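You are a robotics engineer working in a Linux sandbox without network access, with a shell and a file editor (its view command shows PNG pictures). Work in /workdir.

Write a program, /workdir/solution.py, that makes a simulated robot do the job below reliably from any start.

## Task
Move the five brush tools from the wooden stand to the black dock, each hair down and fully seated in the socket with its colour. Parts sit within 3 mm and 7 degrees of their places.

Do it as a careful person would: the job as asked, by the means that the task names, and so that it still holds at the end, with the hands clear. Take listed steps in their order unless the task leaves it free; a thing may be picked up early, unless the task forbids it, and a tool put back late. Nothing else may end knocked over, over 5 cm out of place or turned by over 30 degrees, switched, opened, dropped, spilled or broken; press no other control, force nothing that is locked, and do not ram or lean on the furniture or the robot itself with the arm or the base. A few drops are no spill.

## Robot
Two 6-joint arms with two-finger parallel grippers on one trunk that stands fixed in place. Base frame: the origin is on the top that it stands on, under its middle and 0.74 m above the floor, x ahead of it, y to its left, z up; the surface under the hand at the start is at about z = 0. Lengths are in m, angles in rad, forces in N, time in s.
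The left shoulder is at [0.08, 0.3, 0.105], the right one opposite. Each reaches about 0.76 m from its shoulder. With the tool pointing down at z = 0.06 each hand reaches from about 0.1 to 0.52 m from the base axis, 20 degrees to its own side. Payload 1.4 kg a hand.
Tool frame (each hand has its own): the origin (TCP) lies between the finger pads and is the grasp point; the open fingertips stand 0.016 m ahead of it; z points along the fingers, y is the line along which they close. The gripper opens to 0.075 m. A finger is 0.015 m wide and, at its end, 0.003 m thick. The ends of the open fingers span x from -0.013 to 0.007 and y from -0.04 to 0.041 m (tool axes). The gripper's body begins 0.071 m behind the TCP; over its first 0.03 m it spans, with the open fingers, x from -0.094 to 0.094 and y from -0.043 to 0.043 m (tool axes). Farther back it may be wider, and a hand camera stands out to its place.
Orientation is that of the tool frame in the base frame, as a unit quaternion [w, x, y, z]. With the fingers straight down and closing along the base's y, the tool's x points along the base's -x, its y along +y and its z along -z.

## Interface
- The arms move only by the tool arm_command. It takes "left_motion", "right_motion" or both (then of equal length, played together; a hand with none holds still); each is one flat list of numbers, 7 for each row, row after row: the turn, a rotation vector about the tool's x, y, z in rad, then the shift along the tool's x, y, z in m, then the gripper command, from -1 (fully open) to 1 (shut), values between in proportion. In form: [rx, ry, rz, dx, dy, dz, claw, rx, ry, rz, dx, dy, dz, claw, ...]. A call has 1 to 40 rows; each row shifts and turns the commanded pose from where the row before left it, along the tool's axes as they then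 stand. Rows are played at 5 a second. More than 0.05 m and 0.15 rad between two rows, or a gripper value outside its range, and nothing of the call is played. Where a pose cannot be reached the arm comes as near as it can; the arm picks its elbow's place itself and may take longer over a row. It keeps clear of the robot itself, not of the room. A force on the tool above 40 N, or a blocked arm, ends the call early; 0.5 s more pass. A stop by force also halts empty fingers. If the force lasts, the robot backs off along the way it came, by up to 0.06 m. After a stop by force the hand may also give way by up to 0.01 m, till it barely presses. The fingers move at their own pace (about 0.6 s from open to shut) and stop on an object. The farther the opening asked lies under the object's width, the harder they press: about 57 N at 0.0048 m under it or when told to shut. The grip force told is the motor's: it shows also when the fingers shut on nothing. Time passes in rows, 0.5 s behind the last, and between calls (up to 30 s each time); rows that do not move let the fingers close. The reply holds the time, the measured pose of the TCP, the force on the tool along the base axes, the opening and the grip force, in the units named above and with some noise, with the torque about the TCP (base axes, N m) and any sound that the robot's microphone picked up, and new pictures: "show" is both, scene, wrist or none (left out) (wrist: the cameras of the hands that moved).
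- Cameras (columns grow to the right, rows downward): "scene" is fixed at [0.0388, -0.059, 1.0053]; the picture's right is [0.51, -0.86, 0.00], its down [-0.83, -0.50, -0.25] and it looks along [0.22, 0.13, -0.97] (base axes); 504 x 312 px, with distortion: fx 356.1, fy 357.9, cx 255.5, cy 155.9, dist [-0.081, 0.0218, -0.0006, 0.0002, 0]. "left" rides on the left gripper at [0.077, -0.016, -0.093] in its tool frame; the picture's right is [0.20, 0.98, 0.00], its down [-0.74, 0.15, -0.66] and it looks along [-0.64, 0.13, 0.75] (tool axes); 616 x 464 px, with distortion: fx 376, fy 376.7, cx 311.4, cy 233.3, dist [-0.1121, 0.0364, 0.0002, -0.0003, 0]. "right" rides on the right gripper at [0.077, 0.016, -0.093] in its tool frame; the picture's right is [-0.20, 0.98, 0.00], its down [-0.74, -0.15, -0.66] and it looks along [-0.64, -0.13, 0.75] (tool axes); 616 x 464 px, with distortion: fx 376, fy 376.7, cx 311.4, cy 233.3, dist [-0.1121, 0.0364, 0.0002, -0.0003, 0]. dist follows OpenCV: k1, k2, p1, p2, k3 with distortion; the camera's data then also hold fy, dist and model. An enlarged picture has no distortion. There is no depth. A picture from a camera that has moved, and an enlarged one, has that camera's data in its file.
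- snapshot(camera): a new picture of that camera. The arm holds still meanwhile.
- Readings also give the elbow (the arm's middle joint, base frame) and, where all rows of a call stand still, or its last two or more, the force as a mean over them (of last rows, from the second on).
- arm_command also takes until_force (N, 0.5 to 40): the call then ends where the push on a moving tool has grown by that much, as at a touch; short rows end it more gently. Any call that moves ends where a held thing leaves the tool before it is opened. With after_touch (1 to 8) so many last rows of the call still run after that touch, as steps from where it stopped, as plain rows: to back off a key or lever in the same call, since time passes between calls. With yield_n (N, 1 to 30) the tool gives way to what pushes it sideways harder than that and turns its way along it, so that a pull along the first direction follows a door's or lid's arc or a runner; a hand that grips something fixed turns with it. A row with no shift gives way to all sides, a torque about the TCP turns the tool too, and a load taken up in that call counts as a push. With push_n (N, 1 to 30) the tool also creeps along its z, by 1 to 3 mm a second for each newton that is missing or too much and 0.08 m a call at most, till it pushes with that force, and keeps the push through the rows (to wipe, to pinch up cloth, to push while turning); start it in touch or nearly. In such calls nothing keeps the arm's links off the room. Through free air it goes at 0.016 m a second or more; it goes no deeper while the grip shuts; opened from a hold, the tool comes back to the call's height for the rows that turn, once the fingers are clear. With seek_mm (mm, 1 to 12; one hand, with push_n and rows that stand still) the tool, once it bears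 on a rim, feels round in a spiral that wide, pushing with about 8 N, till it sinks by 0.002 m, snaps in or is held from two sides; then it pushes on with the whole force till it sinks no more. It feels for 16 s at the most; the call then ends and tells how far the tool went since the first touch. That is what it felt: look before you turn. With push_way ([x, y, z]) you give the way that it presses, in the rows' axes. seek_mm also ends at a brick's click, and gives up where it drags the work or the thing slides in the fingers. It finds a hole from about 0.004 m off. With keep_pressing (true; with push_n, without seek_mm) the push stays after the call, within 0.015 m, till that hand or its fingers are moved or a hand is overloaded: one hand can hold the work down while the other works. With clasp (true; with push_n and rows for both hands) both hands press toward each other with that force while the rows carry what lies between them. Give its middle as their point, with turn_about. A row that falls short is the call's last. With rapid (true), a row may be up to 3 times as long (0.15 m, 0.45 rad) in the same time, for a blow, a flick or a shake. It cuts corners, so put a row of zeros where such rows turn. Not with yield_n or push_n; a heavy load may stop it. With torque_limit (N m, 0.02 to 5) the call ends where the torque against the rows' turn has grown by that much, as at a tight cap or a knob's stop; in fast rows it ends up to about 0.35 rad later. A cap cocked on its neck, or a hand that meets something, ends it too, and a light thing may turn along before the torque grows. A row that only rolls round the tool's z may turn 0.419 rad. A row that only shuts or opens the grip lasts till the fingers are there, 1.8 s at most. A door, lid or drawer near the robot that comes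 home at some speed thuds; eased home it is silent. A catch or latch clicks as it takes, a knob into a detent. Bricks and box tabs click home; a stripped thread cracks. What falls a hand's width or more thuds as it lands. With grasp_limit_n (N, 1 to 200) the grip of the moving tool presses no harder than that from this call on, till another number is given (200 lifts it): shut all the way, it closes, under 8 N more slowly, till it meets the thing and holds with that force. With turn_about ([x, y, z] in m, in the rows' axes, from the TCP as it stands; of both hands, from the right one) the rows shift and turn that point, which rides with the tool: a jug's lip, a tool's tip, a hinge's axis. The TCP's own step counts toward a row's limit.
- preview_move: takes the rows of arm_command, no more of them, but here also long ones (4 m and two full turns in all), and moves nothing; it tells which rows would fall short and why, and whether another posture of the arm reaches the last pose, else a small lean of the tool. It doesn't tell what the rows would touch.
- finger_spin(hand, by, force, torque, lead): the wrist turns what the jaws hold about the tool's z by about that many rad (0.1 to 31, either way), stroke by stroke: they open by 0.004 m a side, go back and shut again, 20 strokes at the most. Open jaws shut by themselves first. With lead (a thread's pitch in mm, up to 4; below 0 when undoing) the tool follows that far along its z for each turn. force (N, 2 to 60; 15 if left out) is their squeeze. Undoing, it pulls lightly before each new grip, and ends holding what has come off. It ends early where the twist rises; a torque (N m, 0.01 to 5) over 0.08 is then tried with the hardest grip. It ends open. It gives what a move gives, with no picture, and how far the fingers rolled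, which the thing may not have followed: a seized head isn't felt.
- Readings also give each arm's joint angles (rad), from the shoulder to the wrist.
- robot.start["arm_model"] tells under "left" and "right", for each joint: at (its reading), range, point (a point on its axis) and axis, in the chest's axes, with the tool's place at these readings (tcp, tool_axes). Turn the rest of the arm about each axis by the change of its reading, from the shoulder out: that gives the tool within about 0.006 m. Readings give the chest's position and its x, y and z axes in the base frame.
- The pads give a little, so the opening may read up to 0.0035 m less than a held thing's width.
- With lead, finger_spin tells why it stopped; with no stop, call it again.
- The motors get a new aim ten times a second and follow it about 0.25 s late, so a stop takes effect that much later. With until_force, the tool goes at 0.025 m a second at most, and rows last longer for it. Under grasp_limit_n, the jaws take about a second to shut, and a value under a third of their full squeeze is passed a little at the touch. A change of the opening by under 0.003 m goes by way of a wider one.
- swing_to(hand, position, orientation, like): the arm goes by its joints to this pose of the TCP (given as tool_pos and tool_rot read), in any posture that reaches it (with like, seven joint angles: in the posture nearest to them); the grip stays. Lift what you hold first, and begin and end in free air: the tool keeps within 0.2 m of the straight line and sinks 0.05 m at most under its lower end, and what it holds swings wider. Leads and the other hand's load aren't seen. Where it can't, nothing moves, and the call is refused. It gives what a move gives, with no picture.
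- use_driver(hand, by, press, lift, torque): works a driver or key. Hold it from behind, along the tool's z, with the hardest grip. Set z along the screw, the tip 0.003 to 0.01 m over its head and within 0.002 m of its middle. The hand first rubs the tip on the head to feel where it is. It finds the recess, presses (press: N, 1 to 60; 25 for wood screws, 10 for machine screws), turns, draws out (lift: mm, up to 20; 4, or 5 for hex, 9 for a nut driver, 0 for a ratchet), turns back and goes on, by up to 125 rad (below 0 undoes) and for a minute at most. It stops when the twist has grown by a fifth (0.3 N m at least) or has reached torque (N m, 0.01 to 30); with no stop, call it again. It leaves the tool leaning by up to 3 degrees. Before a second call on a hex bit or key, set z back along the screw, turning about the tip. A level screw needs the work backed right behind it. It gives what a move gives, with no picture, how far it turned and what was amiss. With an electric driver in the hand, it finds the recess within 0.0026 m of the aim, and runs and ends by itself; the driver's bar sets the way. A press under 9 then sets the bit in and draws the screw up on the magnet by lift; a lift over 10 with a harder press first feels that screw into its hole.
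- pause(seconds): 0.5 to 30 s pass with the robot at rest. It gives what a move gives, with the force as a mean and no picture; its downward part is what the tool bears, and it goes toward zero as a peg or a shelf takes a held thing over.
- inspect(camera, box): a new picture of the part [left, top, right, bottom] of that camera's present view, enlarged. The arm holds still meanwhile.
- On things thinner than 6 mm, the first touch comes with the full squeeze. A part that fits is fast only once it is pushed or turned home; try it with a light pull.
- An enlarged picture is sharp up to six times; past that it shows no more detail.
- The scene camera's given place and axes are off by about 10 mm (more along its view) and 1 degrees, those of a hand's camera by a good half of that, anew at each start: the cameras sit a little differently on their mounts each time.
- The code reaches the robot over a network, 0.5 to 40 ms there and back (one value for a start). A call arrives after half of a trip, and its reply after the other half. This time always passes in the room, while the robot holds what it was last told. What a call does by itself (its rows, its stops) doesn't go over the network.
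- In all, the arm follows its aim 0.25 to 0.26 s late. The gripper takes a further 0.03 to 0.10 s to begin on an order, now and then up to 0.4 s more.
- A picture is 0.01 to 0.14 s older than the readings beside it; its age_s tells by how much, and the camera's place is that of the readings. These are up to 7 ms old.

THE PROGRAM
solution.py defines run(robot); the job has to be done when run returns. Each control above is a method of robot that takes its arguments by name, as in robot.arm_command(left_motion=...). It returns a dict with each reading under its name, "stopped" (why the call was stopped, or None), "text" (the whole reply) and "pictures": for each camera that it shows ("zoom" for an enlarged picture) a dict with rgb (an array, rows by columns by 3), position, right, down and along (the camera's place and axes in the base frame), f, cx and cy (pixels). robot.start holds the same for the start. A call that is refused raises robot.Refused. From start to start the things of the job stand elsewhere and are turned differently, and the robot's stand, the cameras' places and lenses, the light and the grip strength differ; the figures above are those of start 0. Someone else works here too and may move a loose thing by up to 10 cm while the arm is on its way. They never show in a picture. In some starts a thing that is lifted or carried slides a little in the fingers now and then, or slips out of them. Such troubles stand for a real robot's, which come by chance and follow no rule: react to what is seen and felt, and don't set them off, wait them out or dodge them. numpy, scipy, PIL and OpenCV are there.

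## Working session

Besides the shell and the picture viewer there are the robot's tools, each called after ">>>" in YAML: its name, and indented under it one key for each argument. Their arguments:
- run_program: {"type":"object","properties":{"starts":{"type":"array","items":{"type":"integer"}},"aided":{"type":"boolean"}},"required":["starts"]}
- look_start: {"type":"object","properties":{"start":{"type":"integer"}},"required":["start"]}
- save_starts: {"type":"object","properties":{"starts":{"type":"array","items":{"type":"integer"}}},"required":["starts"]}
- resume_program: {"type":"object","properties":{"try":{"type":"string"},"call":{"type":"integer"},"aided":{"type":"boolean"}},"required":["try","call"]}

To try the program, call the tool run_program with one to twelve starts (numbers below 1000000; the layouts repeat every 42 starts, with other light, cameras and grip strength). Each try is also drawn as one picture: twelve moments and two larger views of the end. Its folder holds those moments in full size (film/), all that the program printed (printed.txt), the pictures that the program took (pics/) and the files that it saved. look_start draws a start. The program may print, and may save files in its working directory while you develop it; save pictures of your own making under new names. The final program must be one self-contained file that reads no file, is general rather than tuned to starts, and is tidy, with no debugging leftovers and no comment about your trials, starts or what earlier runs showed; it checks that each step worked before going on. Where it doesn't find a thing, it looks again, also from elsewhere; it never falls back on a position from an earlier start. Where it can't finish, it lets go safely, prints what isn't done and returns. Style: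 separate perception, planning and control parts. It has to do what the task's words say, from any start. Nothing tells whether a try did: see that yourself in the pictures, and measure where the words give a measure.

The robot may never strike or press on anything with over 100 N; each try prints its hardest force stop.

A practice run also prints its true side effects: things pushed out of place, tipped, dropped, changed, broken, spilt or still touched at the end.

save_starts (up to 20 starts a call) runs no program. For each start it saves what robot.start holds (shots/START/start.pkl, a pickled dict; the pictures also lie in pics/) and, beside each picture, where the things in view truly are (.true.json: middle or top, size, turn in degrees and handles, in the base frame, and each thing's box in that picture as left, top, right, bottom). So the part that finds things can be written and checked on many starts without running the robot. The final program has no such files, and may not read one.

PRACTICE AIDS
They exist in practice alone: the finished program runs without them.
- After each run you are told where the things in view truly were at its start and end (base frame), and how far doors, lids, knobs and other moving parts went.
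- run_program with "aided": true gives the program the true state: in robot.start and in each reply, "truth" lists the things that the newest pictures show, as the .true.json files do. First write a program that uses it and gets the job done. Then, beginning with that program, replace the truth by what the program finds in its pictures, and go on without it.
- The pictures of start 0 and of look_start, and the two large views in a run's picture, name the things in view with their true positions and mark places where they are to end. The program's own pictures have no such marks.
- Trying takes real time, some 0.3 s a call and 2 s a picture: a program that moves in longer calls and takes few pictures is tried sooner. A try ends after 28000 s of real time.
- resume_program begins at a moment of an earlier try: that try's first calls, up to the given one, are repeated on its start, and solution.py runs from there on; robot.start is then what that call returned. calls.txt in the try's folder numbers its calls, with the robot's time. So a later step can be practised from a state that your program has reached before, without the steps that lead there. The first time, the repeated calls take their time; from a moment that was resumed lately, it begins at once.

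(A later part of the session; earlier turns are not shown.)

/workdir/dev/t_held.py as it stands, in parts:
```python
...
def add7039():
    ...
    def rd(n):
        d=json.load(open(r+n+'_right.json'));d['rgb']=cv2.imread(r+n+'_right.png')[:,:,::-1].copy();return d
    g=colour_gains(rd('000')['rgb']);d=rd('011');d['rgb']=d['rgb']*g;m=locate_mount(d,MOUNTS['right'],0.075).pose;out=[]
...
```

```bash
cd /workdir; for s in 6038 6039; do ls runs/064_start$s/pics | grep png | sed 's/_left.png/l/; s/_right.png/r/' | tr '\n' ' '; echo; done; python - <<'E'
import cv2,numpy as np
a=[cv2.imread(f'runs/064_start{s}/film.png') for s in (6038,6039)]
cv2.imwrite('tmp/v.png',np.vstack([x[600:,:] for x in a]))
E
sed -n 1,62p src/g_paths.py
```

```text
000l 000r 000_scene.png 004l 006l 011r 013r 016r 020r 033l 035l 038l 042r 045r 047r 051r 054r 057r 060r 063r 067r 070r 072r 075r 078r 080r 083r 085r 088r 091r 094r 101r 111l 115l 117l 122r 124r 127r 133r 137r 146r 148r 152r 160r 165r 174r 178r 182r 190r 194r 201r 205l 208l 210l 214r 216r 220r 222r 224r 226r 229r 231r 234r 238r 241r 243r 247l 249l 251l 253l 256r 258r 260r 264r 266r 268r 270r 275l 277l 279l 281l 284r 286r 290r 292r 294r 296r 298r 301r 304r 307r 310l 313l 315l 317l 320r 322r 324r 327r 329r 333r 
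000l 000r 000_scene.png 004l 008l 014r 016r 019r 024r 031r 035r 043r 046r 049r 057r 060r 070r 077r 087r 090r 093r 101r 106r 116r 119r 123r 131r 136r 143r 146r 150r 163l 167l 169l 173r 175r 179r 181r 183r 188l 191l 193l 196r 198r 201r 203r 205r 210r 212r 214r 217r 
# ---------------------------------------------------------------- planning: ways through the air

CLEAR_HEIGHT = TOP + KNOB_TOP + 0.022
POLE_ROOM = 0.05
SHOULDER_ROOM = 0.06  # for the hand's camera, from the arm's upright axis
FINGERTIPS = np.array([0, 0, 0.016])


def straight(start, end, step=0.02, turn=0.08):
    """Poses along the straight way from start to end, without start."""
    distance, angle = gap(start, end)
    count = max(1, math.ceil(distance / step), math.ceil(angle / turn))
    change = offset(start, end)
    return [nudged(start, change * (index + 1) / count) for index in range(count)]


def by_joints(kinematics, start, end):
    """Poses from start to end with all joints turning evenly, close enough together to be rows."""
    one, other = kinematics.solve(start), kinematics.solve(end)
    for count in itertools.count(1):
        poses = [start, *(kinematics.pose_at(one + (other - one) * index / count) for index in range(1, count)), end]
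        if all(np.less(gap(*pair), (0.04, 0.13)).all() for pair in zip(poses, poses[1:])):
            return poses[1:]


def evasion(kinematics, pose, middles, radii):
    """The shift that takes the hand's spheres over all things, and away from the robot's pole and its own shoulder."""
    x, y, z = moved(pose, middles).T
    up = (CLEAR_HEIGHT - 0.008 + radii - z).max()
    ahead = (POLE_ROOM - 0.4 * np.abs(y) + radii - x).max()
    out = SHOULDER_ROOM - math.dist((x[0], y[0]), kinematics.base[:2])
    return np.maximum((ahead, 0, up), 0) + max(out, 0) * rotation([0, 0, kinematics.bearing(pose[:3, 3])])[:, 0]


def air_way(kinematics, start, end, tip, middles, radii):
    """Tool poses that take the tip up, straight across and down, as far as that keeps the spheres clear.

    The tip and the spheres' middles are points in tool axes; the first sphere is the camera.
    """
    ends = [moved(pose, tip) for pose in (start, end)]
    joints = [kinematics.joints_for(pose) for pose in (start, end)]
    count = max(1, math.ceil(np.linalg.norm(ends[1] - ends[0]) / 0.036), math.ceil(gap(start, end)[1] / 0.12))
    way = []
    for share in np.linspace(0, 1, count + 1):
        point = ends[0] + share * (ends[1] - ends[0])
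        between = kinematics.true_pose(joints[0] + share * (joints[1] - joints[0]))
        rot = rotation([0, 0, kinematics.bearing(point) - kinematics.bearing(moved(between, tip))]) @ between[:3, :3]
        point[2] = max(point[2], CLEAR_HEIGHT)
        point += evasion(kinematics, frame(rot, point - rot @ tip), middles, radii)
        for _ in range(4):
            pose = kinematics.within_reach(frame(rot, point - rot @ tip), point, 1.0, 0.03)
            if pose is None:
                lifts = np.linspace(evasion(kinematics, between, middles, radii)[2], 0, 6)
                pose = raised(between, next((lift for lift in lifts if kinematics.margin(raised(between, lift)) > 0.01), 0))
                break
            shift = evasion(kinematics, pose, middles, radii)
            if np.linalg.norm(shift) < 0.002:
                break
            point += shift
        way.append(pose)
    return way + [end]
```

View /workdir/tmp/v.png

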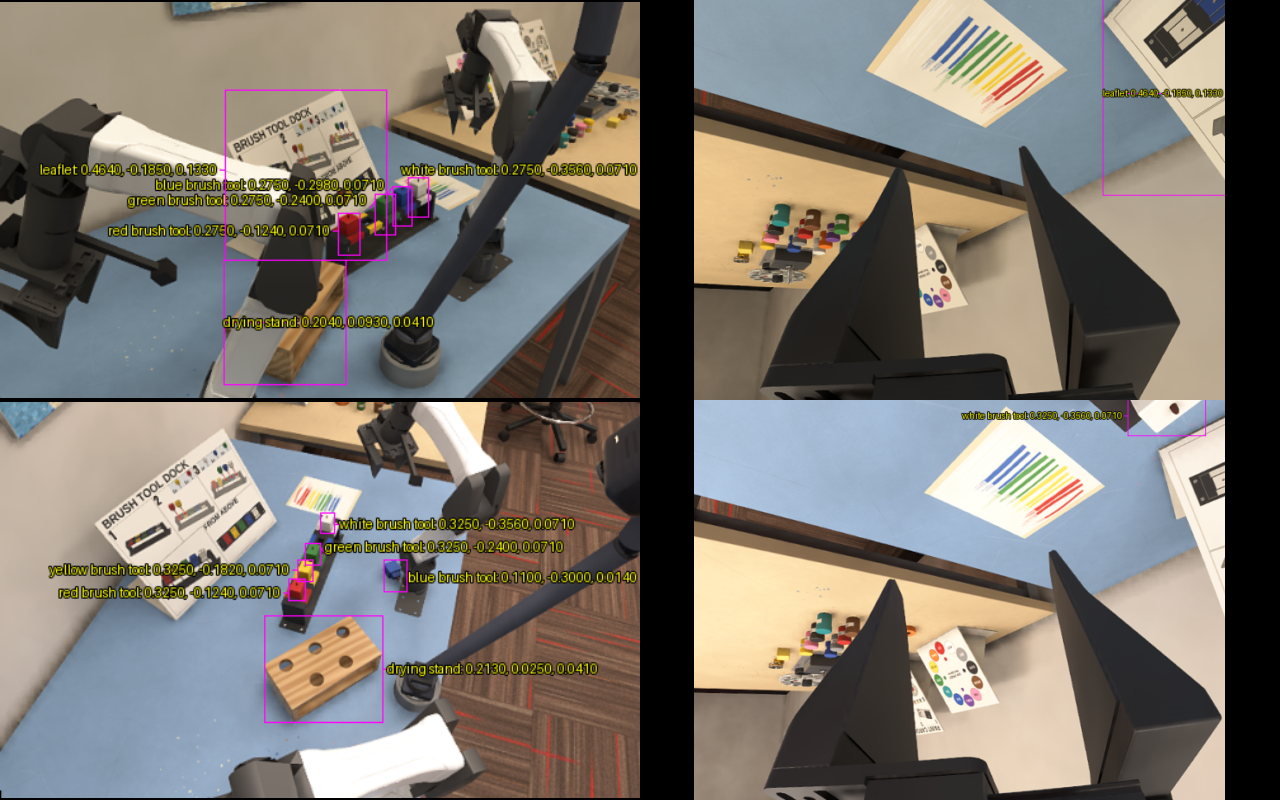

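```bash
cd /workdir; python dev/sheet.py runs/064_start6038 tmp/v.png 5 013r 016r 020r 033l 035l 038l 042r 045r 047r 051r 054r 057r 060r 063r 067r 214r 216r 220r 222r 224r 226r 229r 231r 234r 238r; python dev/sheet.py runs/064_start6039 tmp/v2.png 5 136r 143r 146r 150r 163l 173r 175r 179r 181r 183r; sed -n '17,34p' runs/064_start6038/calls.txt; echo; sed -n '125,142p' runs/064_start6039/calls.txt; cat src/f_planning.py
```

```text
17 37.8 s arm_command
18 38.6 s arm_command
19 39.9 s arm_command
20 41.9 s arm_command
21 45.6 s arm_command
22 46.4 s arm_command
23 47.7 s arm_command
24 50.4 s arm_command
25 55.9 s arm_command
26 56.0 s snapshot
27 60.4 s arm_command
28 60.4 s snapshot
29 62.8 s arm_command
30 62.9 s snapshot
31 68.3 s arm_command
32 71.0 s arm_command
33 71.0 s snapshot
34 76.2 s arm_command

125 201.3 s arm_command
126 201.3 s snapshot
127 203.0 s arm_command
128 203.7 s arm_command
129 205.1 s arm_command
130 207.0 s arm_command
131 210.8 s arm_command
132 211.5 s arm_command
133 213.0 s arm_command
134 216.8 s arm_command
135 225.3 s arm_command
136 226.6 s arm_command
137 226.7 s snapshot
138 240.5 s arm_command
139 241.2 s arm_command
140 241.2 s snapshot
141 246.5 s arm_command
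142 246.5 s snapshot
# ---------------------------------------------------------------- planning: which hand moves which brush

GRIP_HEIGHT = 0.022
GRIP_ROOM = 0.006
TILTS = np.radians(np.arange(10, 61, 5))
STEEP = 0.85  # beyond this tilt the hand's camera hangs so low that it needs room beside the fixtures
HOVER = BRUSH_DROP + 0.012
ENTRY = TENON[2] + 0.005
HIDDEN_COST = 0.6

Move = namedtuple("Move", "colour side grip target")


def grip_pose(quarter, tilt):
    """The tool in a brush's frame. Even quarters close across the block's short side."""
    return hand_pose((0, 0, GRIP_HEIGHT), quarter * math.pi / 2, tilt)


def tilt_of(grip):
    """How far a grip leans; above zero the hand's camera goes down toward the hair."""
    return math.atan2(-grip[2, 0], -grip[2, 2])


def on_block(grip):
    return grip[2, 3] > -TENON[2]


def can_seat(grip):
    """Whether a grip is square on the block and lets the hand's camera see the whole brush."""
    return on_block(grip) and np.abs(grip[:2, 1]).max() > 0.995 and -0.2 < tilt_of(grip) < 1.25


def grip_across(grip):
    return int(abs(grip[0, 1]) > abs(grip[1, 1]))


def grip_width(across):
    return BLOCK[1 - across]


def squared(load, face):
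    """A brush's pose in tool axes once the pads have brought a face of it, given by its normal, flat between them."""
    load = turned(load, Rotation.align_vectors([(0, 1, 0)], [load[:3, :3] @ face])[0].as_rotvec(), np.zeros(3))
    return shifted(load, (0, -load[1, 3], 0))


def over_seat(kinematics, seat_pose, grip, height, margin=0.025, most_lean=0.2):
    """The tool's pose for a brush at some height over a seat, or None if that is out of reach.

    The brush may lean about the place where it passes the opening: a little, and more once its tenon is out.
    """
    pivot = seat_pose[:3, 3] + (0, 0, max(height - BRUSH_DROP, -0.004))
    most = np.interp(height, (ENTRY, ENTRY + 0.03), (0.05, most_lean))
    return kinematics.within_reach(raised(seat_pose, height) @ grip, pivot, most, margin)


class Planner:
    """Finds the cheapest moves that bring all seated brushes home.

    A brush that no single grip can bring to its socket is set down on the way, in a free hole or
    socket, and gripped anew there by either hand.
    """

    def __init__(self, world, mounts, barred):
        self.world, self.mounts, self.barred = world, mounts, barred
        self.colours = list(world.seats)
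        self.grips = list(itertools.product(mounts, range(4), TILTS))
        self.hands = {(side, across): hand_spheres(mounts[side], grip_width(across) + 2 * GRIP_ROOM)
                      for side in mounts for across in (0, 1)}
        self.goals = [world.goal(colour) for colour in self.colours]
        self.seats = list(world.seats.values()) + [Seat("dock", index, 0.0) for index in range(5)]
        self.seats += [Seat("stand", index, yaw) for index in range(5) for yaw in np.radians(np.arange(0, 180, 15))]
        self.taken = list(world.seats.values()) + self.goals
        self.blocks = [world.room_of(seat) for seat in self.taken]
        self.fixed = [box.placed(world.pose(name))
                      for name, shape in (("stand", stand_shape()), ("dock", dock_shape(COLOURS))) for box in shape.boxes]
        self.fixed += [TABLE, *world.robot_boxes()]
        self.loose = world.loose_boxes()
        table = np.array([[self.stance(seat, side, grip_pose(quarter, tilt)) for side, quarter, tilt in self.grips]
                          for seat in self.seats])
        self.costs, self.hindered, self.hidden = table[..., 0], table[..., 1].astype(int), table[..., 2].astype(int)
        self.known = {}

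    def stance(self, seat, side, grip, least_margin=0.05):
        """What a grip at a seat costs, and as bits which taken seats would be in the hand's way and in its view."""
        kinematics, pose, across = self.world.kinematics[side], self.world.seat_pose(seat), grip_across(grip)
        margin = min(kinematics.margin(raised(pose, height) @ grip) for height in (ENTRY, 0))
        if margin < least_margin or over_seat(kinematics, pose, grip, HOVER, least_margin + 0.03, 0.1) is None:
            return np.inf, 0, 0
        middles, radii = self.hands[side, across]
        middles = moved(pose @ grip, middles)
        room = np.min([box.distance(middles) for box in self.fixed], axis=0) - radii
        if room.min() < 0:
            return np.inf, 0, 0
        hindered = sum(1 << bit for bit, (other, box) in enumerate(zip(self.taken, self.blocks))
                       if other[:2] == seat[:2] or (box.distance(middles) < radii).any())
        sight = np.linspace(middles[0], moved(pose, grip[:3, 3]), 8)
        hidden = sum(1 << bit for bit, box in enumerate(self.blocks) if box.distance(sight).min() < 0)
        tilt = tilt_of(grip)
        cost = 0.7 * max(0.0, tilt - 0.4) ** 2 + 0.1 * abs(tilt - 0.35) + 2.0 * max(0.0, 0.16 - margin)
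        cost += 2.0 * any((box.distance(middles) < radii).any() for box in self.loose)
        cost += 3.0 * (tilt > STEEP) * ramp(room[0], 0.03, 0.0)
        return cost + 0.5 * self.barred.count((seat[:2], side, across)), hindered, hidden

    def refuge(self, colour, side, grip, least_margin):
        """The cost of the best free seat for a brush that is held with this grip, and that seat or None."""
        options, present = [(np.inf, None)], (1 << len(self.colours)) - 1
        for seat, turn in itertools.product(self.seats[len(self.colours):], (0, math.pi)) if can_seat(grip) else ():
            seat = seat._replace(yaw=seat.yaw + turn)
            cost, hindered, hidden = self.stance(seat, side, grip, least_margin)
            if not hindered & present:
                detour = (seat[:2] != self.world.goal(colour)[:2]) + 0.3 * (seat.fixture == "dock")
                options.append((cost + detour + HIDDEN_COST * bool(hidden & present), seat))
        return min(options, key=lambda option: option[0])

    def costs_among(self, present):
        """The costs of all grips at all seats, with brushes in the seats that the bits of present tell."""
        return np.where(self.hindered & present, np.inf, self.costs + HIDDEN_COST * (self.hidden & present > 0))

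    def route(self, brush, done):
        """Cost and first move of one brush's way home, when the brushes in done are home already."""
        count = len(self.colours)
        present = sum(1 << (other + count * (other in done)) for other in range(count) if other != brush)
        costs = self.costs_among(present).reshape(len(self.seats), -1, 2, 2, len(TILTS))
        halves, costs = costs.argmin(axis=2), costs.min(axis=2)
        both = (costs[:, None] + costs[None]).reshape(len(self.seats), len(self.seats), -1)
        steps = 1 + both.min(axis=2)
        goal = count + self.goals[brush].index
        rest = np.where(np.arange(len(self.seats)) == goal, 0.0, np.inf)
        for _ in range(2):
            rest[count:] = np.minimum(rest, (steps + rest).min(axis=1))[count:]
        target = (steps[brush] + rest).argmin()
        arm, across, tilt = np.unravel_index(both[brush, target].argmin(), costs.shape[1:])
        quarter, last = (2 * halves[seat, arm, across, tilt] + across for seat in (brush, target))
        seat = self.seats[target]
        move = Move(self.colours[brush], self.grips[arm * 4 * len(TILTS)][0], grip_pose(quarter, TILTS[tilt]),
                    seat._replace(yaw=wrapped(seat.yaw + (last - quarter) * math.pi / 2)))
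        return steps[brush, target] + rest[target], move

    def best(self, done):
        """Cost and first move of the best order for the rest. Leaving a brush out costs much."""
        if done not in self.known:
            options = [(20.0 * (len(self.colours) - len(done)), None)]
            for brush in set(range(len(self.colours))) - done:
                cost, move = self.route(brush, done)
                if cost < np.inf:
                    options.append((cost + self.best(done | {brush})[0], move))
            self.known[done] = min(options, key=lambda option: option[0])
        return self.known[done]

    def visit(self, colour):
        """The move that grips a brush in its seat and leaves it there, or None."""
        brush = self.colours.index(colour)
        present = (1 << len(self.colours)) - 1 - (1 << brush)
        costs = self.costs_among(present)[brush]
        side, quarter, tilt = self.grips[costs.argmin()]
        seat = self.seats[brush]
        return Move(colour, side, grip_pose(quarter, tilt), seat) if costs.min() < np.inf else None

    def next_move(self):
        return self.best(frozenset(index for index, colour in enumerate(self.colours) if self.world.is_home(colour)))[1]
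```

View /workdir/tmp/v.png

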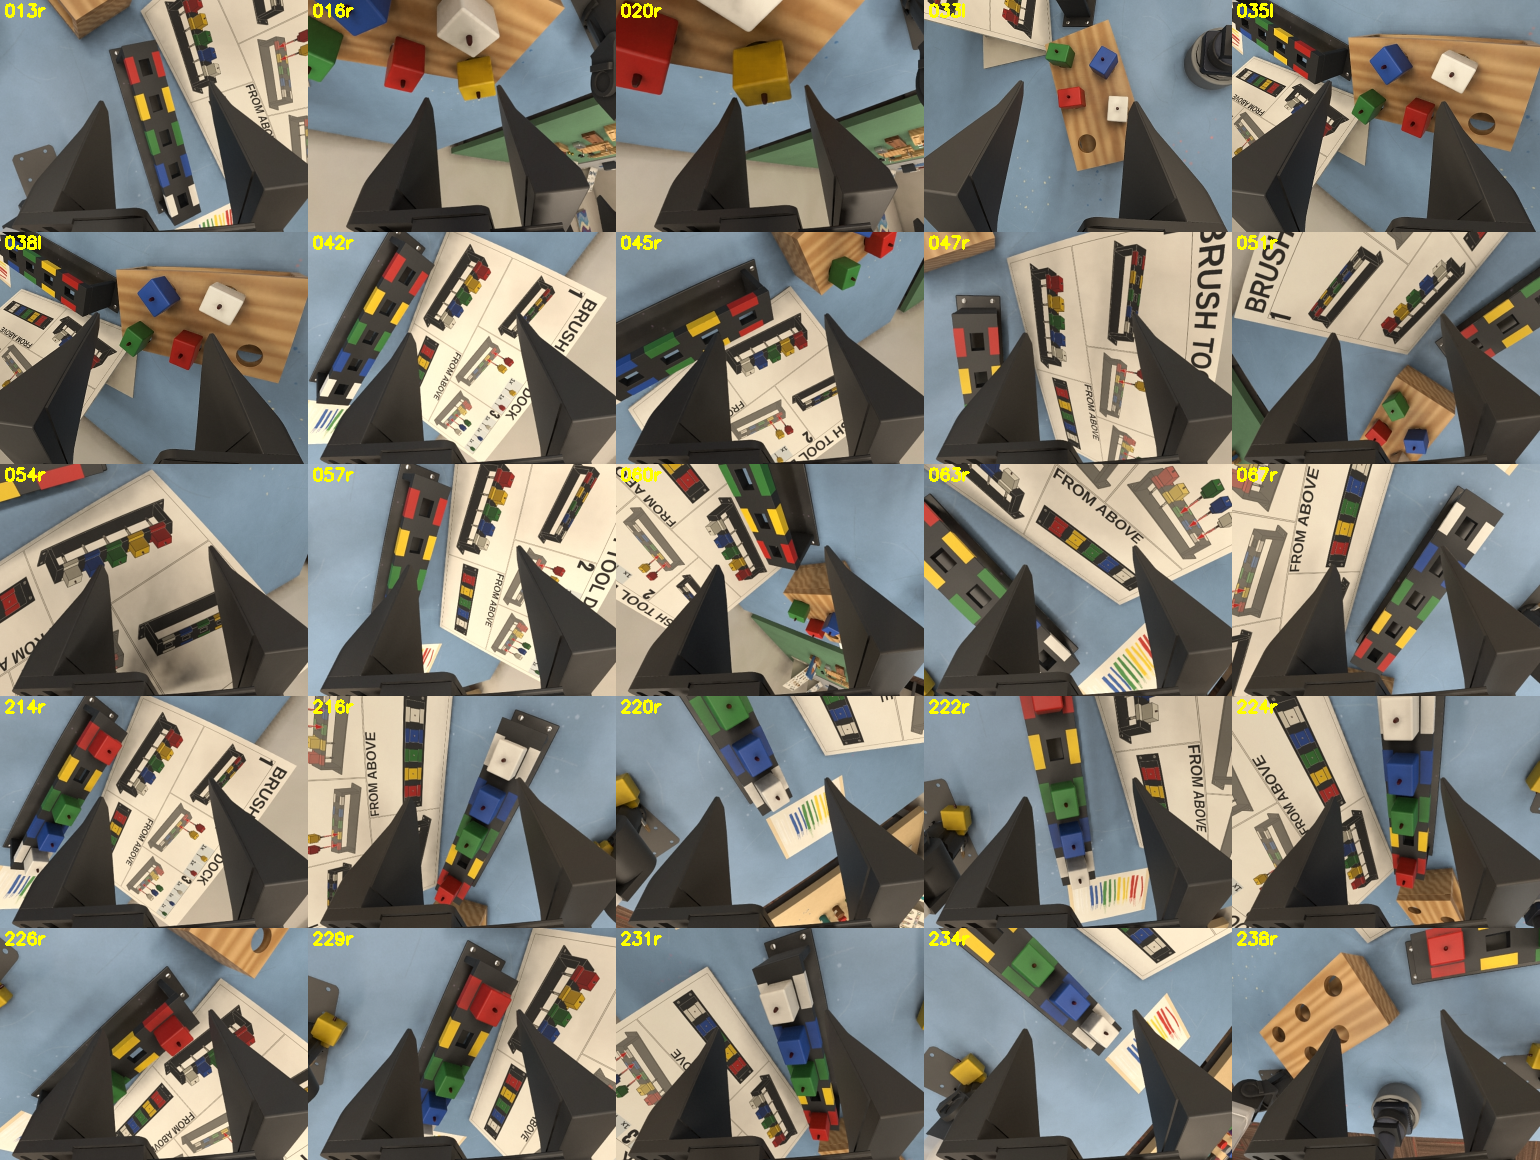

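View /workdir/tmp/v2.png

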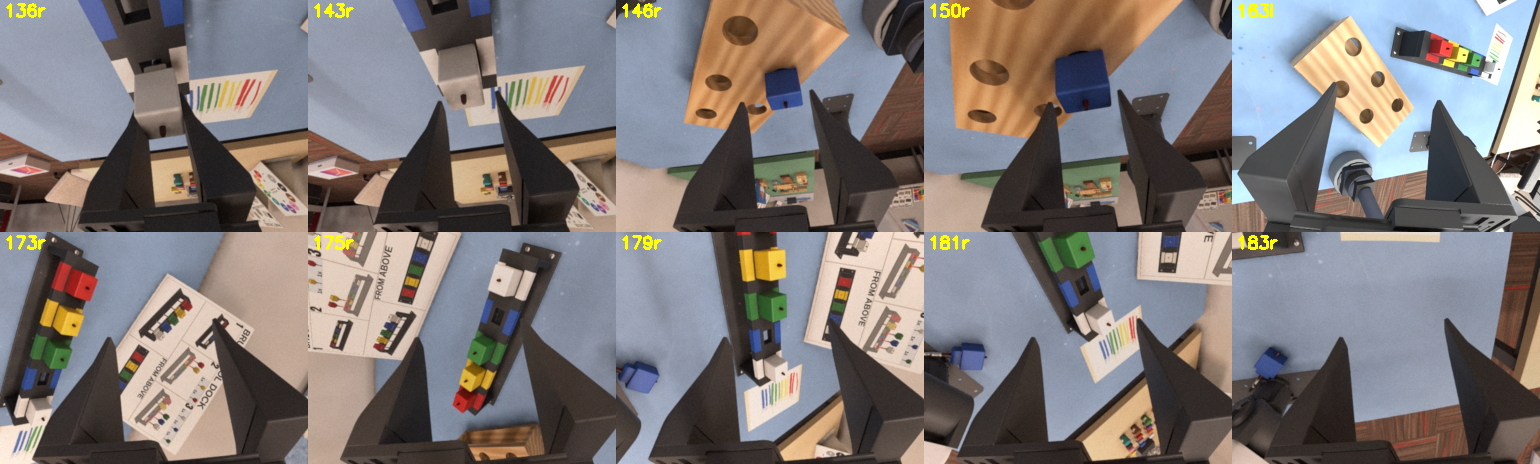

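```bash
cd /workdir/dev; cat exp_body3.py | head -60; sed -n '/class Kinematics/,$p' ../src/a_geometry.py; grep -c preview ../runs/064_start6039/calls.txt ../runs/064_start6038/calls.txt; python - <<'E'
import cv2,numpy as np
a=[cv2.imread(f'/workdir/runs/064_start{s}/pics/{n}_right.png') for s,n in ((6039,179),(6039,183),(6038,327),(6038,333))]
cv2.imwrite('/workdir/tmp/v.png',np.vstack([np.hstack(a[:2]),np.hstack(a[2:])]))
E
```

```text
"""Practice only: which near-base brushes get a hold that the preview allows."""
from plantest import *
def run(robot):
    job=Job(robot);w,d=world_of(19);w.kinematics=job.world.kinematics
    for c in COLOURS: w.seats[c]=w.goal(c)
    del w.seats['blue'];job.world=w;out=[]
    for arm in job.arms.values(): arm.park()
    R=Rescue(job.planner(),'blue');pv=robot.preview_move;texts=[]
    class Rob:
        Refused=robot.Refused
        def preview_move(s,**k):
            try: r=pv(**k)
            except robot.Refused as e: texts.append('REF '+str(e));raise
            texts.append(r['text']);return r
    for arm in job.arms.values(): arm.robot=Rob()
    for b,_ in pickle.load(open('/workdir/tmp/nearbase.pkl','rb')):
        res=[]
        for side,h in R.choices(b):
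            arm=job.arms[side];arm.robot=robot;abs(arm.opening-h.width-0.012)>0.002 and arm.work_fingers(h.width+2*GRIP_ROOM);arm.robot=Rob();n=len(texts);ok=arm.can_come(b@h.grip,APPROACH)
            res.append((ok,side,h.kind,R.access(side,b,h),texts[-1] if len(texts)>n else 'aim'))
            if ok: break
        out.append((b,res))
    pickle.dump(out,open('body.pkl','wb'))
class Kinematics:
    """One arm: a base yaw, three parallel pitch joints, a side lean and a roll.

    It truly stands off its readings by self.errors: six of the joints, then a turn and a shift of its base.
    """

    JOINTS = [0, 1, 3, 4, 5, 6]
    CAMERA = (0.077, 0, -0.093)

    def __init__(self, model, chest):
        self.rest = np.array(model["at"])[self.JOINTS]
        self.low, self.high = np.array(model["range"])[self.JOINTS].T
        self.points = np.array(model["point"])[self.JOINTS] + chest
        self.axes = np.array(model["axis"])[self.JOINTS]
        self.axes /= np.linalg.norm(self.axes, axis=1)[:, None]
        self.twists = np.zeros((6, 4, 4))
        self.twists[:, :3, :3] = np.cross(np.eye(3), self.axes[:, None])
        self.twists[:, :3, 3] = np.cross(self.points, self.axes)
        left, _, right = np.linalg.svd(np.array(model["tool_axes"]).T)
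        self.tool = frame(left @ right, np.array(model["tcp"]) + chest)
        self.base = self.points[0]
        self.wrist = self.points[5] + self.axes[5] * ((self.points[4] - self.points[5]) @ self.axes[5])
        self.wrist_in_tool = moved(inverse(self.tool), self.wrist)
        self.shoulder = (np.linalg.norm((self.points[1] - self.base)[:2]), self.points[1][2])
        self.lengths = np.linalg.norm(np.diff([*self.points[1:4], self.wrist], axis=0), axis=1)
        self.signs = np.sign([self.axes[0][2], *self.axes[1:4, 1], self.axes[4][0], -self.axes[5][2]])
        self.zero = self.rest - self.signs * self._angles(self.tool)
        self.calibrate(np.zeros(12))

    def calibrate(self, errors):
        self.errors, self.into = errors, inverse(self.footing(errors))

    def footing(self, errors):
        return shifted(turned(np.eye(4), errors[6:9], self.base), errors[9:])

    def _angles(self, pose):
        wrist = pose[:3, :3] @ self.wrist_in_tool + pose[:3, 3]
        dx, dy = wrist[0] - self.base[0], wrist[1] - self.base[1]
        yaw = math.atan2(dy, dx)
        cos, sin = math.cos(yaw), math.sin(yaw)
        rot = np.array([[cos, sin, 0], [-sin, cos, 0], [0, 0, 1]]) @ pose[:3, :3]
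        pitch = math.atan2(rot[0, 2], -rot[2, 2])
        side = math.asin(max(-1.0, min(1.0, rot[1, 2])))
        roll = math.atan2(rot[1, 0], rot[1, 1])
        upper, fore, last = self.lengths
        out = math.hypot(dx, dy) - self.shoulder[0] - last * math.sin(pitch)
        up = wrist[2] - self.shoulder[1] + last * math.cos(pitch)
        bend = (out * out + up * up - upper * upper - fore * fore) / (2 * upper * fore)
        if abs(bend) > 1:
            return None
        bend = math.acos(bend)
        rise = math.atan2(up, out) + math.atan2(fore * math.sin(bend), upper + fore * math.cos(bend))
        return np.array([yaw, -rise, bend, rise - bend - pitch, side, roll])

    def solve(self, pose):
        """Joint angles of a pose, regardless of their limits; None beyond the arm's length."""
        angles = self._angles(pose)
        return None if angles is None else self.zero + self.signs * angles

    def pose_at(self, joints):
        """The tool's pose at these joint angles, or its poses at many sets of them."""
        pose = np.eye(4)
        for twist, turn in zip(self.twists, (joints - self.rest).T[..., None, None]):
            pose = pose @ (np.eye(4) + np.sin(turn) * twist + (1 - np.cos(turn)) * (twist @ twist))
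        return pose @ self.tool

    def true_pose(self, joints, errors=None):
        """Where the tool truly is at these joint readings."""
        errors = self.errors if errors is None else errors
        return self.footing(errors) @ self.pose_at(joints + errors[:6])

    def joints_for(self, pose):
        """What the joints read when the tool truly is at the pose."""
        joints = self.solve(self.into @ pose)
        return None if joints is None else joints - self.errors[:6]

    def wrist_room(self, x, y):
        """How far a wrist at this place keeps from its own base, the robot's pole and the line between them."""
        return np.minimum(np.minimum(np.hypot(x - self.base[0], y - self.base[1]) - 0.035, np.hypot(x, y) - 0.085), x - 0.05)

    def margin(self, pose):
        """How far, in rad, a true pose keeps from the joint limits, a stretched elbow and the robot's body."""
        joints = self.joints_for(pose)
        if joints is None:
            return -1.0
        bend = (joints[2] + self.errors[2] - self.zero[2]) * self.signs[2]
        wrist, camera = moved(pose, (self.wrist_in_tool, self.CAMERA))[:, :2]
        room = min(self.wrist_room(*wrist), np.hypot(*camera) - 0.07)
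        return min((joints - self.low).min(), (self.high - joints).min(), (bend - 0.3) / 2.5, 3 * room)

    def lean_motor(self, pose):
        """Where the motor of the side lean is: it stands out from the wrist, away from the arm's base."""
        wrist = moved(pose, self.wrist_in_tool)
        out = np.cross(pose[:3, 2], rotation([0, 0, self.bearing(wrist)])[:, 1])
        return wrist + 0.045 * out / np.linalg.norm(out)

    def bearing(self, point):
        return math.atan2(point[1] - self.base[1], point[0] - self.base[0])

    def within_reach(self, pose, pivot, most, margin=0.025):
        """The pose, leaning back toward the arm's base about pivot by as little as gives it this margin.

        If no lean does, it is the one that comes nearest, or None if that is not near.
        """
        bearing, least, nearest = self.bearing(pivot), margin - 0.03, None
        for lean in np.arange(0, most + 1e-6, 0.015):
            leaning = turned(pose, [lean * math.sin(bearing), -lean * math.cos(bearing), 0], pivot)
            room = self.margin(leaning)
            if room >= margin:
                return leaning
            if room > least + 0.002:
                least, nearest = room, leaning
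        return nearest
../runs/064_start6039/calls.txt:2
../runs/064_start6038/calls.txt:0
```

View /workdir/tmp/v.png

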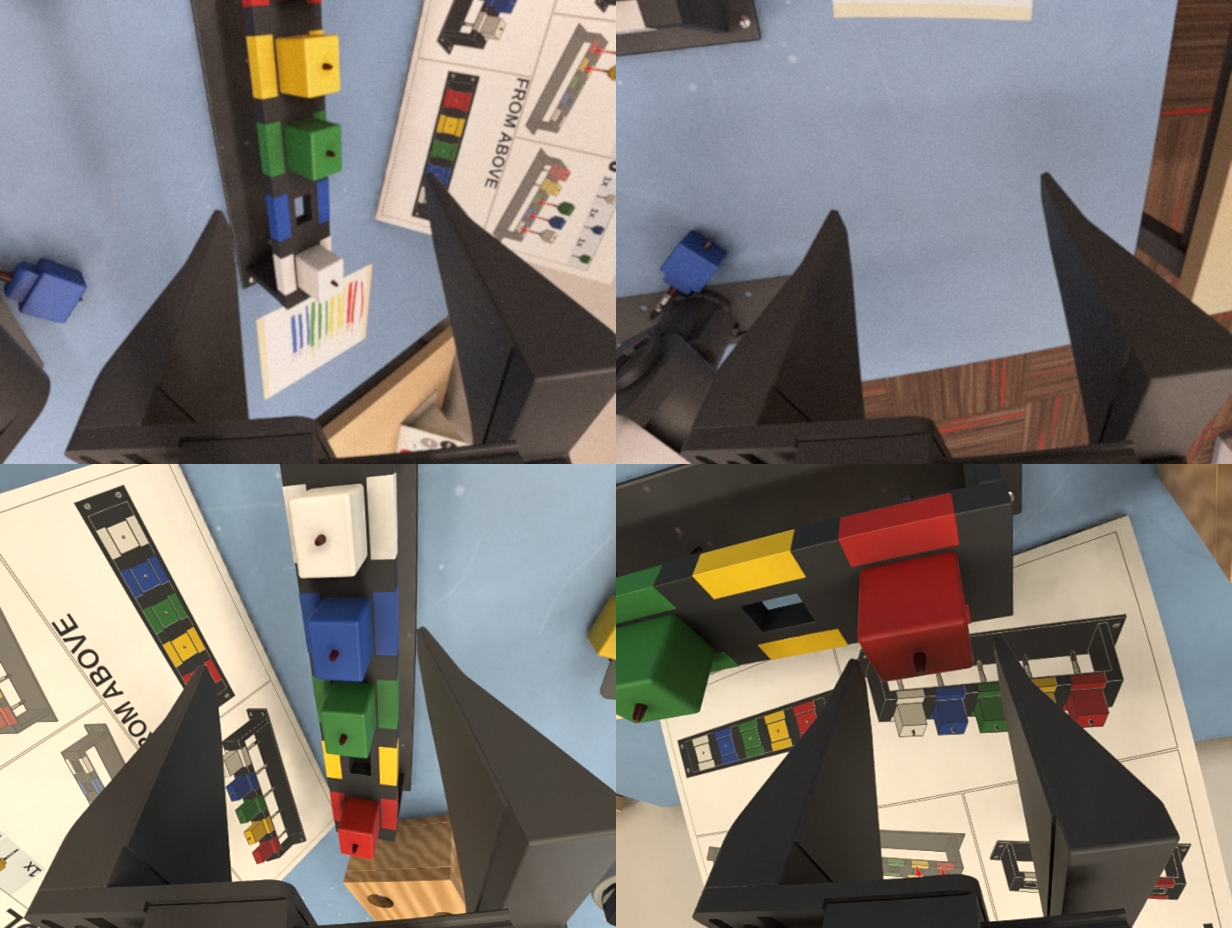

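```bash
cd /workdir; cmp solution.py tmp/solution_064.py && echo same; cat src/f_rescue.py; cat dev/rescuetest.py
```

```text
same
# ---------------------------------------------------------------- planning: brushes that lie about

APPROACH = 0.08
SPINE = np.linspace((0, 0, -BRUSH_DROP), (0, 0, KNOB_TOP), 12)
DETOUR_COST = 2.5
MOST_CHOICES = 60
BODY_BAND = 0.022  # so far inside its boxes the robot may still let a hand come
CLEAR_TO = 0.32  # the table is free of other things than the fixtures up to this x

# A way to take hold of a loose brush: the tool in the brush's frame, and the width between the pads.
Hold = namedtuple("Hold", "kind grip width cost")


def loose_holds():
    """Holds on the block, which may be shallow or out of square, and on the ferrule from any side."""
    for heading, tilt, roll in itertools.product(np.radians(np.arange(0, 360, 15)), np.radians(np.arange(-130, 131, 10)),
                                                 np.radians(np.arange(-40, 41, 20))):
        askew, hand = abs(wrapped(heading, math.pi / 2)), hand_pose((0, 0, 0), heading, tilt) @ upright((0, 0, 0), roll)
        if askew < 0.3:
            for kind, back, cost in (("deep", 0.009, 0.0), ("shallow", 0.017, 0.6)):
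                width = np.abs(hand[:3, 1]) @ BLOCK
                yield Hold(kind, backed(shifted(hand, BLOCK_MIDDLE), back), width, cost + 2 * askew + 4 * abs(roll))
        for drop, cost in ((0.031, 0.7), (0.041, 1.7)) if abs(math.cos(tilt)) < 0.6 else ():
            grip, width = backed(raised(hand, -drop), 0.008), SHAFT + 0.02 * abs(roll)
            fingers = np.vstack([np.linspace(*finger_corners(side, width)[:2], 12) for side in (-1, 1)])
            if all(box.distance(moved(grip, fingers)).min() > 0.005 for box in head_shape("any").boxes):
                yield Hold("ferrule", grip, width, cost + 4 * abs(roll))


def lying_poses(slope):
    """A brush that rests on the table with its middle over the origin, on each of its sides and turned all ways."""
    for quarter, yaw in itertools.product(range(4), np.radians(np.arange(0, 360, 30))):
        rot = Rotation.from_euler("zyz", (quarter * math.pi / 2, math.pi / 2 - slope, yaw)).as_matrix()
        x, y, _ = -rot @ SPINE.mean(axis=0)
        yield frame(rot, (x, y, max(BLOCK[quarter % 2] / 2, SHAFT / 2 + BRUSH_DROP * math.sin(slope))))


class Rescue:
    """Plans how a loose brush gets into a seat: at once, or after it is laid down where it is easier to take."""

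    def __init__(self, planner, colour):
        self.planner, self.world, self.colour = planner, planner.world, colour
        self.solids, self.robot = self.world.solids() + self.world.loose_boxes(colour), self.world.robot_boxes()
        self.holds = list(itertools.product(planner.mounts, loose_holds()))
        self.seating = [(side, hold) for side, hold in self.holds if hold.cost < 0.01 and can_seat(hold.grip)]
        self.hands, self.refuges = {}, {}

    def stance(self, side, hold):
        """What the holds that would fail in the same way have in common."""
        return self.colour, side, hold.kind, round(tilt_of(hold.grip) / 0.6)

    def access(self, side, brush, hold):
        """What it costs to bring the open hand around a brush and away again."""
        kinematics, tool = self.world.kinematics[side], brush @ hold.grip
        if tool[2, 2] > -0.3:
            return np.inf
        way = [backed(tool, share * APPROACH) for share in (0, 0.5, 1)]
        margin = min(kinematics.margin(pose) for pose in way)
        if margin < 0.04:
            return np.inf
        if (side, hold.width) not in self.hands:
            self.hands[side, hold.width] = hand_spheres(self.planner.mounts[side], hold.width + 2 * GRIP_ROOM)
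        middles, radii = self.hands[side, hold.width]
        middles = np.array([[*moved(pose, middles), kinematics.lean_motor(pose)] for pose in way])
        radii = np.append(radii, 0.05)
        room = min((box.distance(middles) - radii).min() for box in self.solids)
        body = np.min([box.distance(middles) - radii for box in self.robot], axis=(0, 1))
        if room < -0.005 or body.min() < -BODY_BAND or body[0] < -0.005 or (TABLE.distance(middles) < radii).any():
            return np.inf
        beyond = (middles[..., 0] + radii - 0.35 * middles[..., 2]).max() - max(CLEAR_TO, brush[0, 3])
        across = -tool[1, 3] * np.sign(kinematics.base[1])
        excesses = np.maximum((0.16 - margin, beyond, -body.min(), tool[2, 2] + 0.5, across - 0.28), 0)
        cost = excesses @ (2, 40, 400, 20, 100) + 2.0 * ramp(room, 0.012, -0.005) ** 2
        return cost + hold.cost + (1 + tool[2, 2]) + 1.5 * self.planner.barred.count(self.stance(side, hold))

    def direct(self, brush):
        """Cost, side and hold of the best way to take a brush and seat it with that same hold."""
        options = [(np.inf, None, None)]
        for index, (side, hold) in enumerate(self.seating):
            cost = self.access(side, brush, hold)
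            if cost < np.inf:
                if index not in self.refuges:
                    self.refuges[index] = self.planner.refuge(self.colour, side, hold.grip, 0.06)[0]
                options.append((cost + self.refuges[index], side, hold))
        return min(options, key=lambda option: option[0])

    def choices(self, brush, effort):
        """The sides and holds to take a loose brush with, best first. Laying it down costs more with every effort."""
        options = [(effort * DETOUR_COST + self.access(side, brush, hold), side, hold) for side, hold in self.holds]
        options = sorted([self.direct(brush), *options], key=lambda option: option[0])[:MOST_CHOICES]
        return [(side, hold) for cost, side, hold in options if cost < np.inf]

    def is_clear(self, brush):
        return all(box.distance(moved(brush, SPINE)).min() > 0.04 for box in self.solids + self.robot)

    def clearing(self, side, hold):
        """The pose in which to lay a held brush on the open table so that it is best taken again, or None."""
        places = list(itertools.product(np.linspace(0.1, 0.3, 6), np.linspace(-0.4, 0.36, 20)))
        for height, slope in itertools.product((0.003, 0.01, 0.04), (0.0, 0.4, 0.8)):
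            lying = [shifted(brush, (x, y, height)) for brush in lying_poses(slope) for x, y in places]
            costs = [(self.access(side, brush, hold), brush) for brush in lying]
            options = [(cost + min(10.0, self.direct(brush)[0]), brush) for cost, brush in costs
                       if cost < np.inf and self.is_clear(brush)]
            if options:
                return min(options, key=lambda option: option[0])[1]
        return None

    def way_out(self, brush, hold):
        """The shift along its own shaft that draws a brush out of a hole or out from under a fixture."""
        way = brush[:3, 2] * (-1 if hold.kind == "ferrule" else 1)
        way[2] = max(way[2], 0.02)
        for distance in np.arange(0, 0.085, 0.01):
            if all(box.distance(moved(brush, SPINE) + distance * way).min() > 0 for box in self.solids[:2]):
                break
        return distance * way
from plantest import *
from multiprocessing import Pool
def one(k):
    rng=np.random.default_rng(k);i=k%42;w,d=world_of(i)
    order=rng.permutation(5);n=rng.integers(0,5)
    for j in order[:n]: w.seats[COLOURS[j]]=w.goal(COLOURS[j])
    c=COLOURS[order[n]];del w.seats[c];sol=w.solids()
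    while 1:
        x,y=rng.normal((0.28,-0.05),(0.11,0.17));q=rng.integers(4);rot=Rotation.from_euler("zyz",(q*np.pi/2,np.pi/2,rng.uniform(0,6.28))).as_matrix()
        b=frame(rot,(x,y,BLOCK[q%2]/2));pts=np.vstack([bx.placed(b).corners() for bx in brush_shape(c).boxes])
        if x>0.07 and min(s_.distance(pts).min() for s_ in sol)>0 and leaf_dist(d,pts).min()>0 and min(np.hypot(x-.06,abs(y)-.3),np.hypot(x,y))>0.08: break
    t0=time.time();R=Rescue(Planner(w,MOUNTS,[]),c);t1=time.time();out=[];near=9;ok=False
    for _ in range(3):
        side,h=(R.choices(b,_+1)+[(None,None)])[0]
        if side is None: out.append('NONE');break
        mid,r=hand_spheres(MOUNTS[side],0.05);near=min(near,*[(leaf_dist(d,moved(backed(b@h.grip,bk),mid))-r).min() for bk in(0,.08)])
        out.append('%s %s t%d c%.1f'%(side[0],h.kind,round(np.degrees(tilt_of(h.grip))),R.access(side,b,h)))
        cost,seat=R.planner.refuge(c,side,h.grip,-0.01)
        if seat: out.append('>%s %.1f'%(seat.fixture,cost));ok=True;break
        b=R.clearing(side,h)
        if b is None: out.append('NOCLEAR');break
        out.append('lay(%.2f,%.2f)'%(*b[:2,3],))
    return k,ok,'(%.2f,%.2f) gap %.3f'%(x,y,min(s_.distance(pts).min() for s_ in sol)),' '.join(out),'leaf %.3f'%near,'%.0f+%.0fs'%(t1-t0,time.time()-t1)
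if __name__=='__main__':
    R=Pool(2).map(one,range(int(sys.argv[1]),int(sys.argv[2])),1)
    for r in R: print(*r)
    print(sum(r[1] for r in R),len(R))
```

```bash
cd /workdir; cat runs/064_start6039/printed.txt; cat runs/064_start6038/printed.txt; cat dev/solution_resume.py | tail -60; wc -l src/*
```

```text
Trying again: the blue brush has slipped out of the fingers
Not seated in the dock: blue
Trying again: the yellow brush has slipped out of the fingers
Trying again: the red brush has slipped out of the fingers
Not seated in the dock: yellow
import sys,pickle
sys.path.insert(0,'/workdir/dev')
import dbg,P
FIRST='/workdir/shots/5045/start.pkl';COLOUR,PLACE='white',(0.28,-0.33,0)
class Resumed:
    def __init__(s,r):
        first=pickle.load(open(FIRST,'rb'))
        s.r=r;s.start={**first,**r.start,'pictures':first['pictures']}
    def __getattr__(s,n): return getattr(s.r,n)
init=P.Job.__init__
def begin(job,robot):
    init(job,robot);job.world.put('stand',P.upright((0.23,0.07,0),-1.73));job.world.loose[COLOUR]=P.frame(place=PLACE)
    for arm in job.arms.values(): arm.set_opening(P.FULL_OPENING)
P.Job.__init__=begin
def run(robot): dbg.run(Resumed(robot))
    14 src/0_head.py
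   202 src/a_geometry.py
   221 src/b_shapes.py
   261 src/c_vision.py
   111 src/d_finding.py
   131 src/d_lost.py
   124 src/e_world.py
   161 src/f_planning.py
   115 src/f_rescue.py
   145 src/g_paths.py
   244 src/h_arm.py
   207 src/i_lookout.py
   232 src/j_job.py
  2168 total
```

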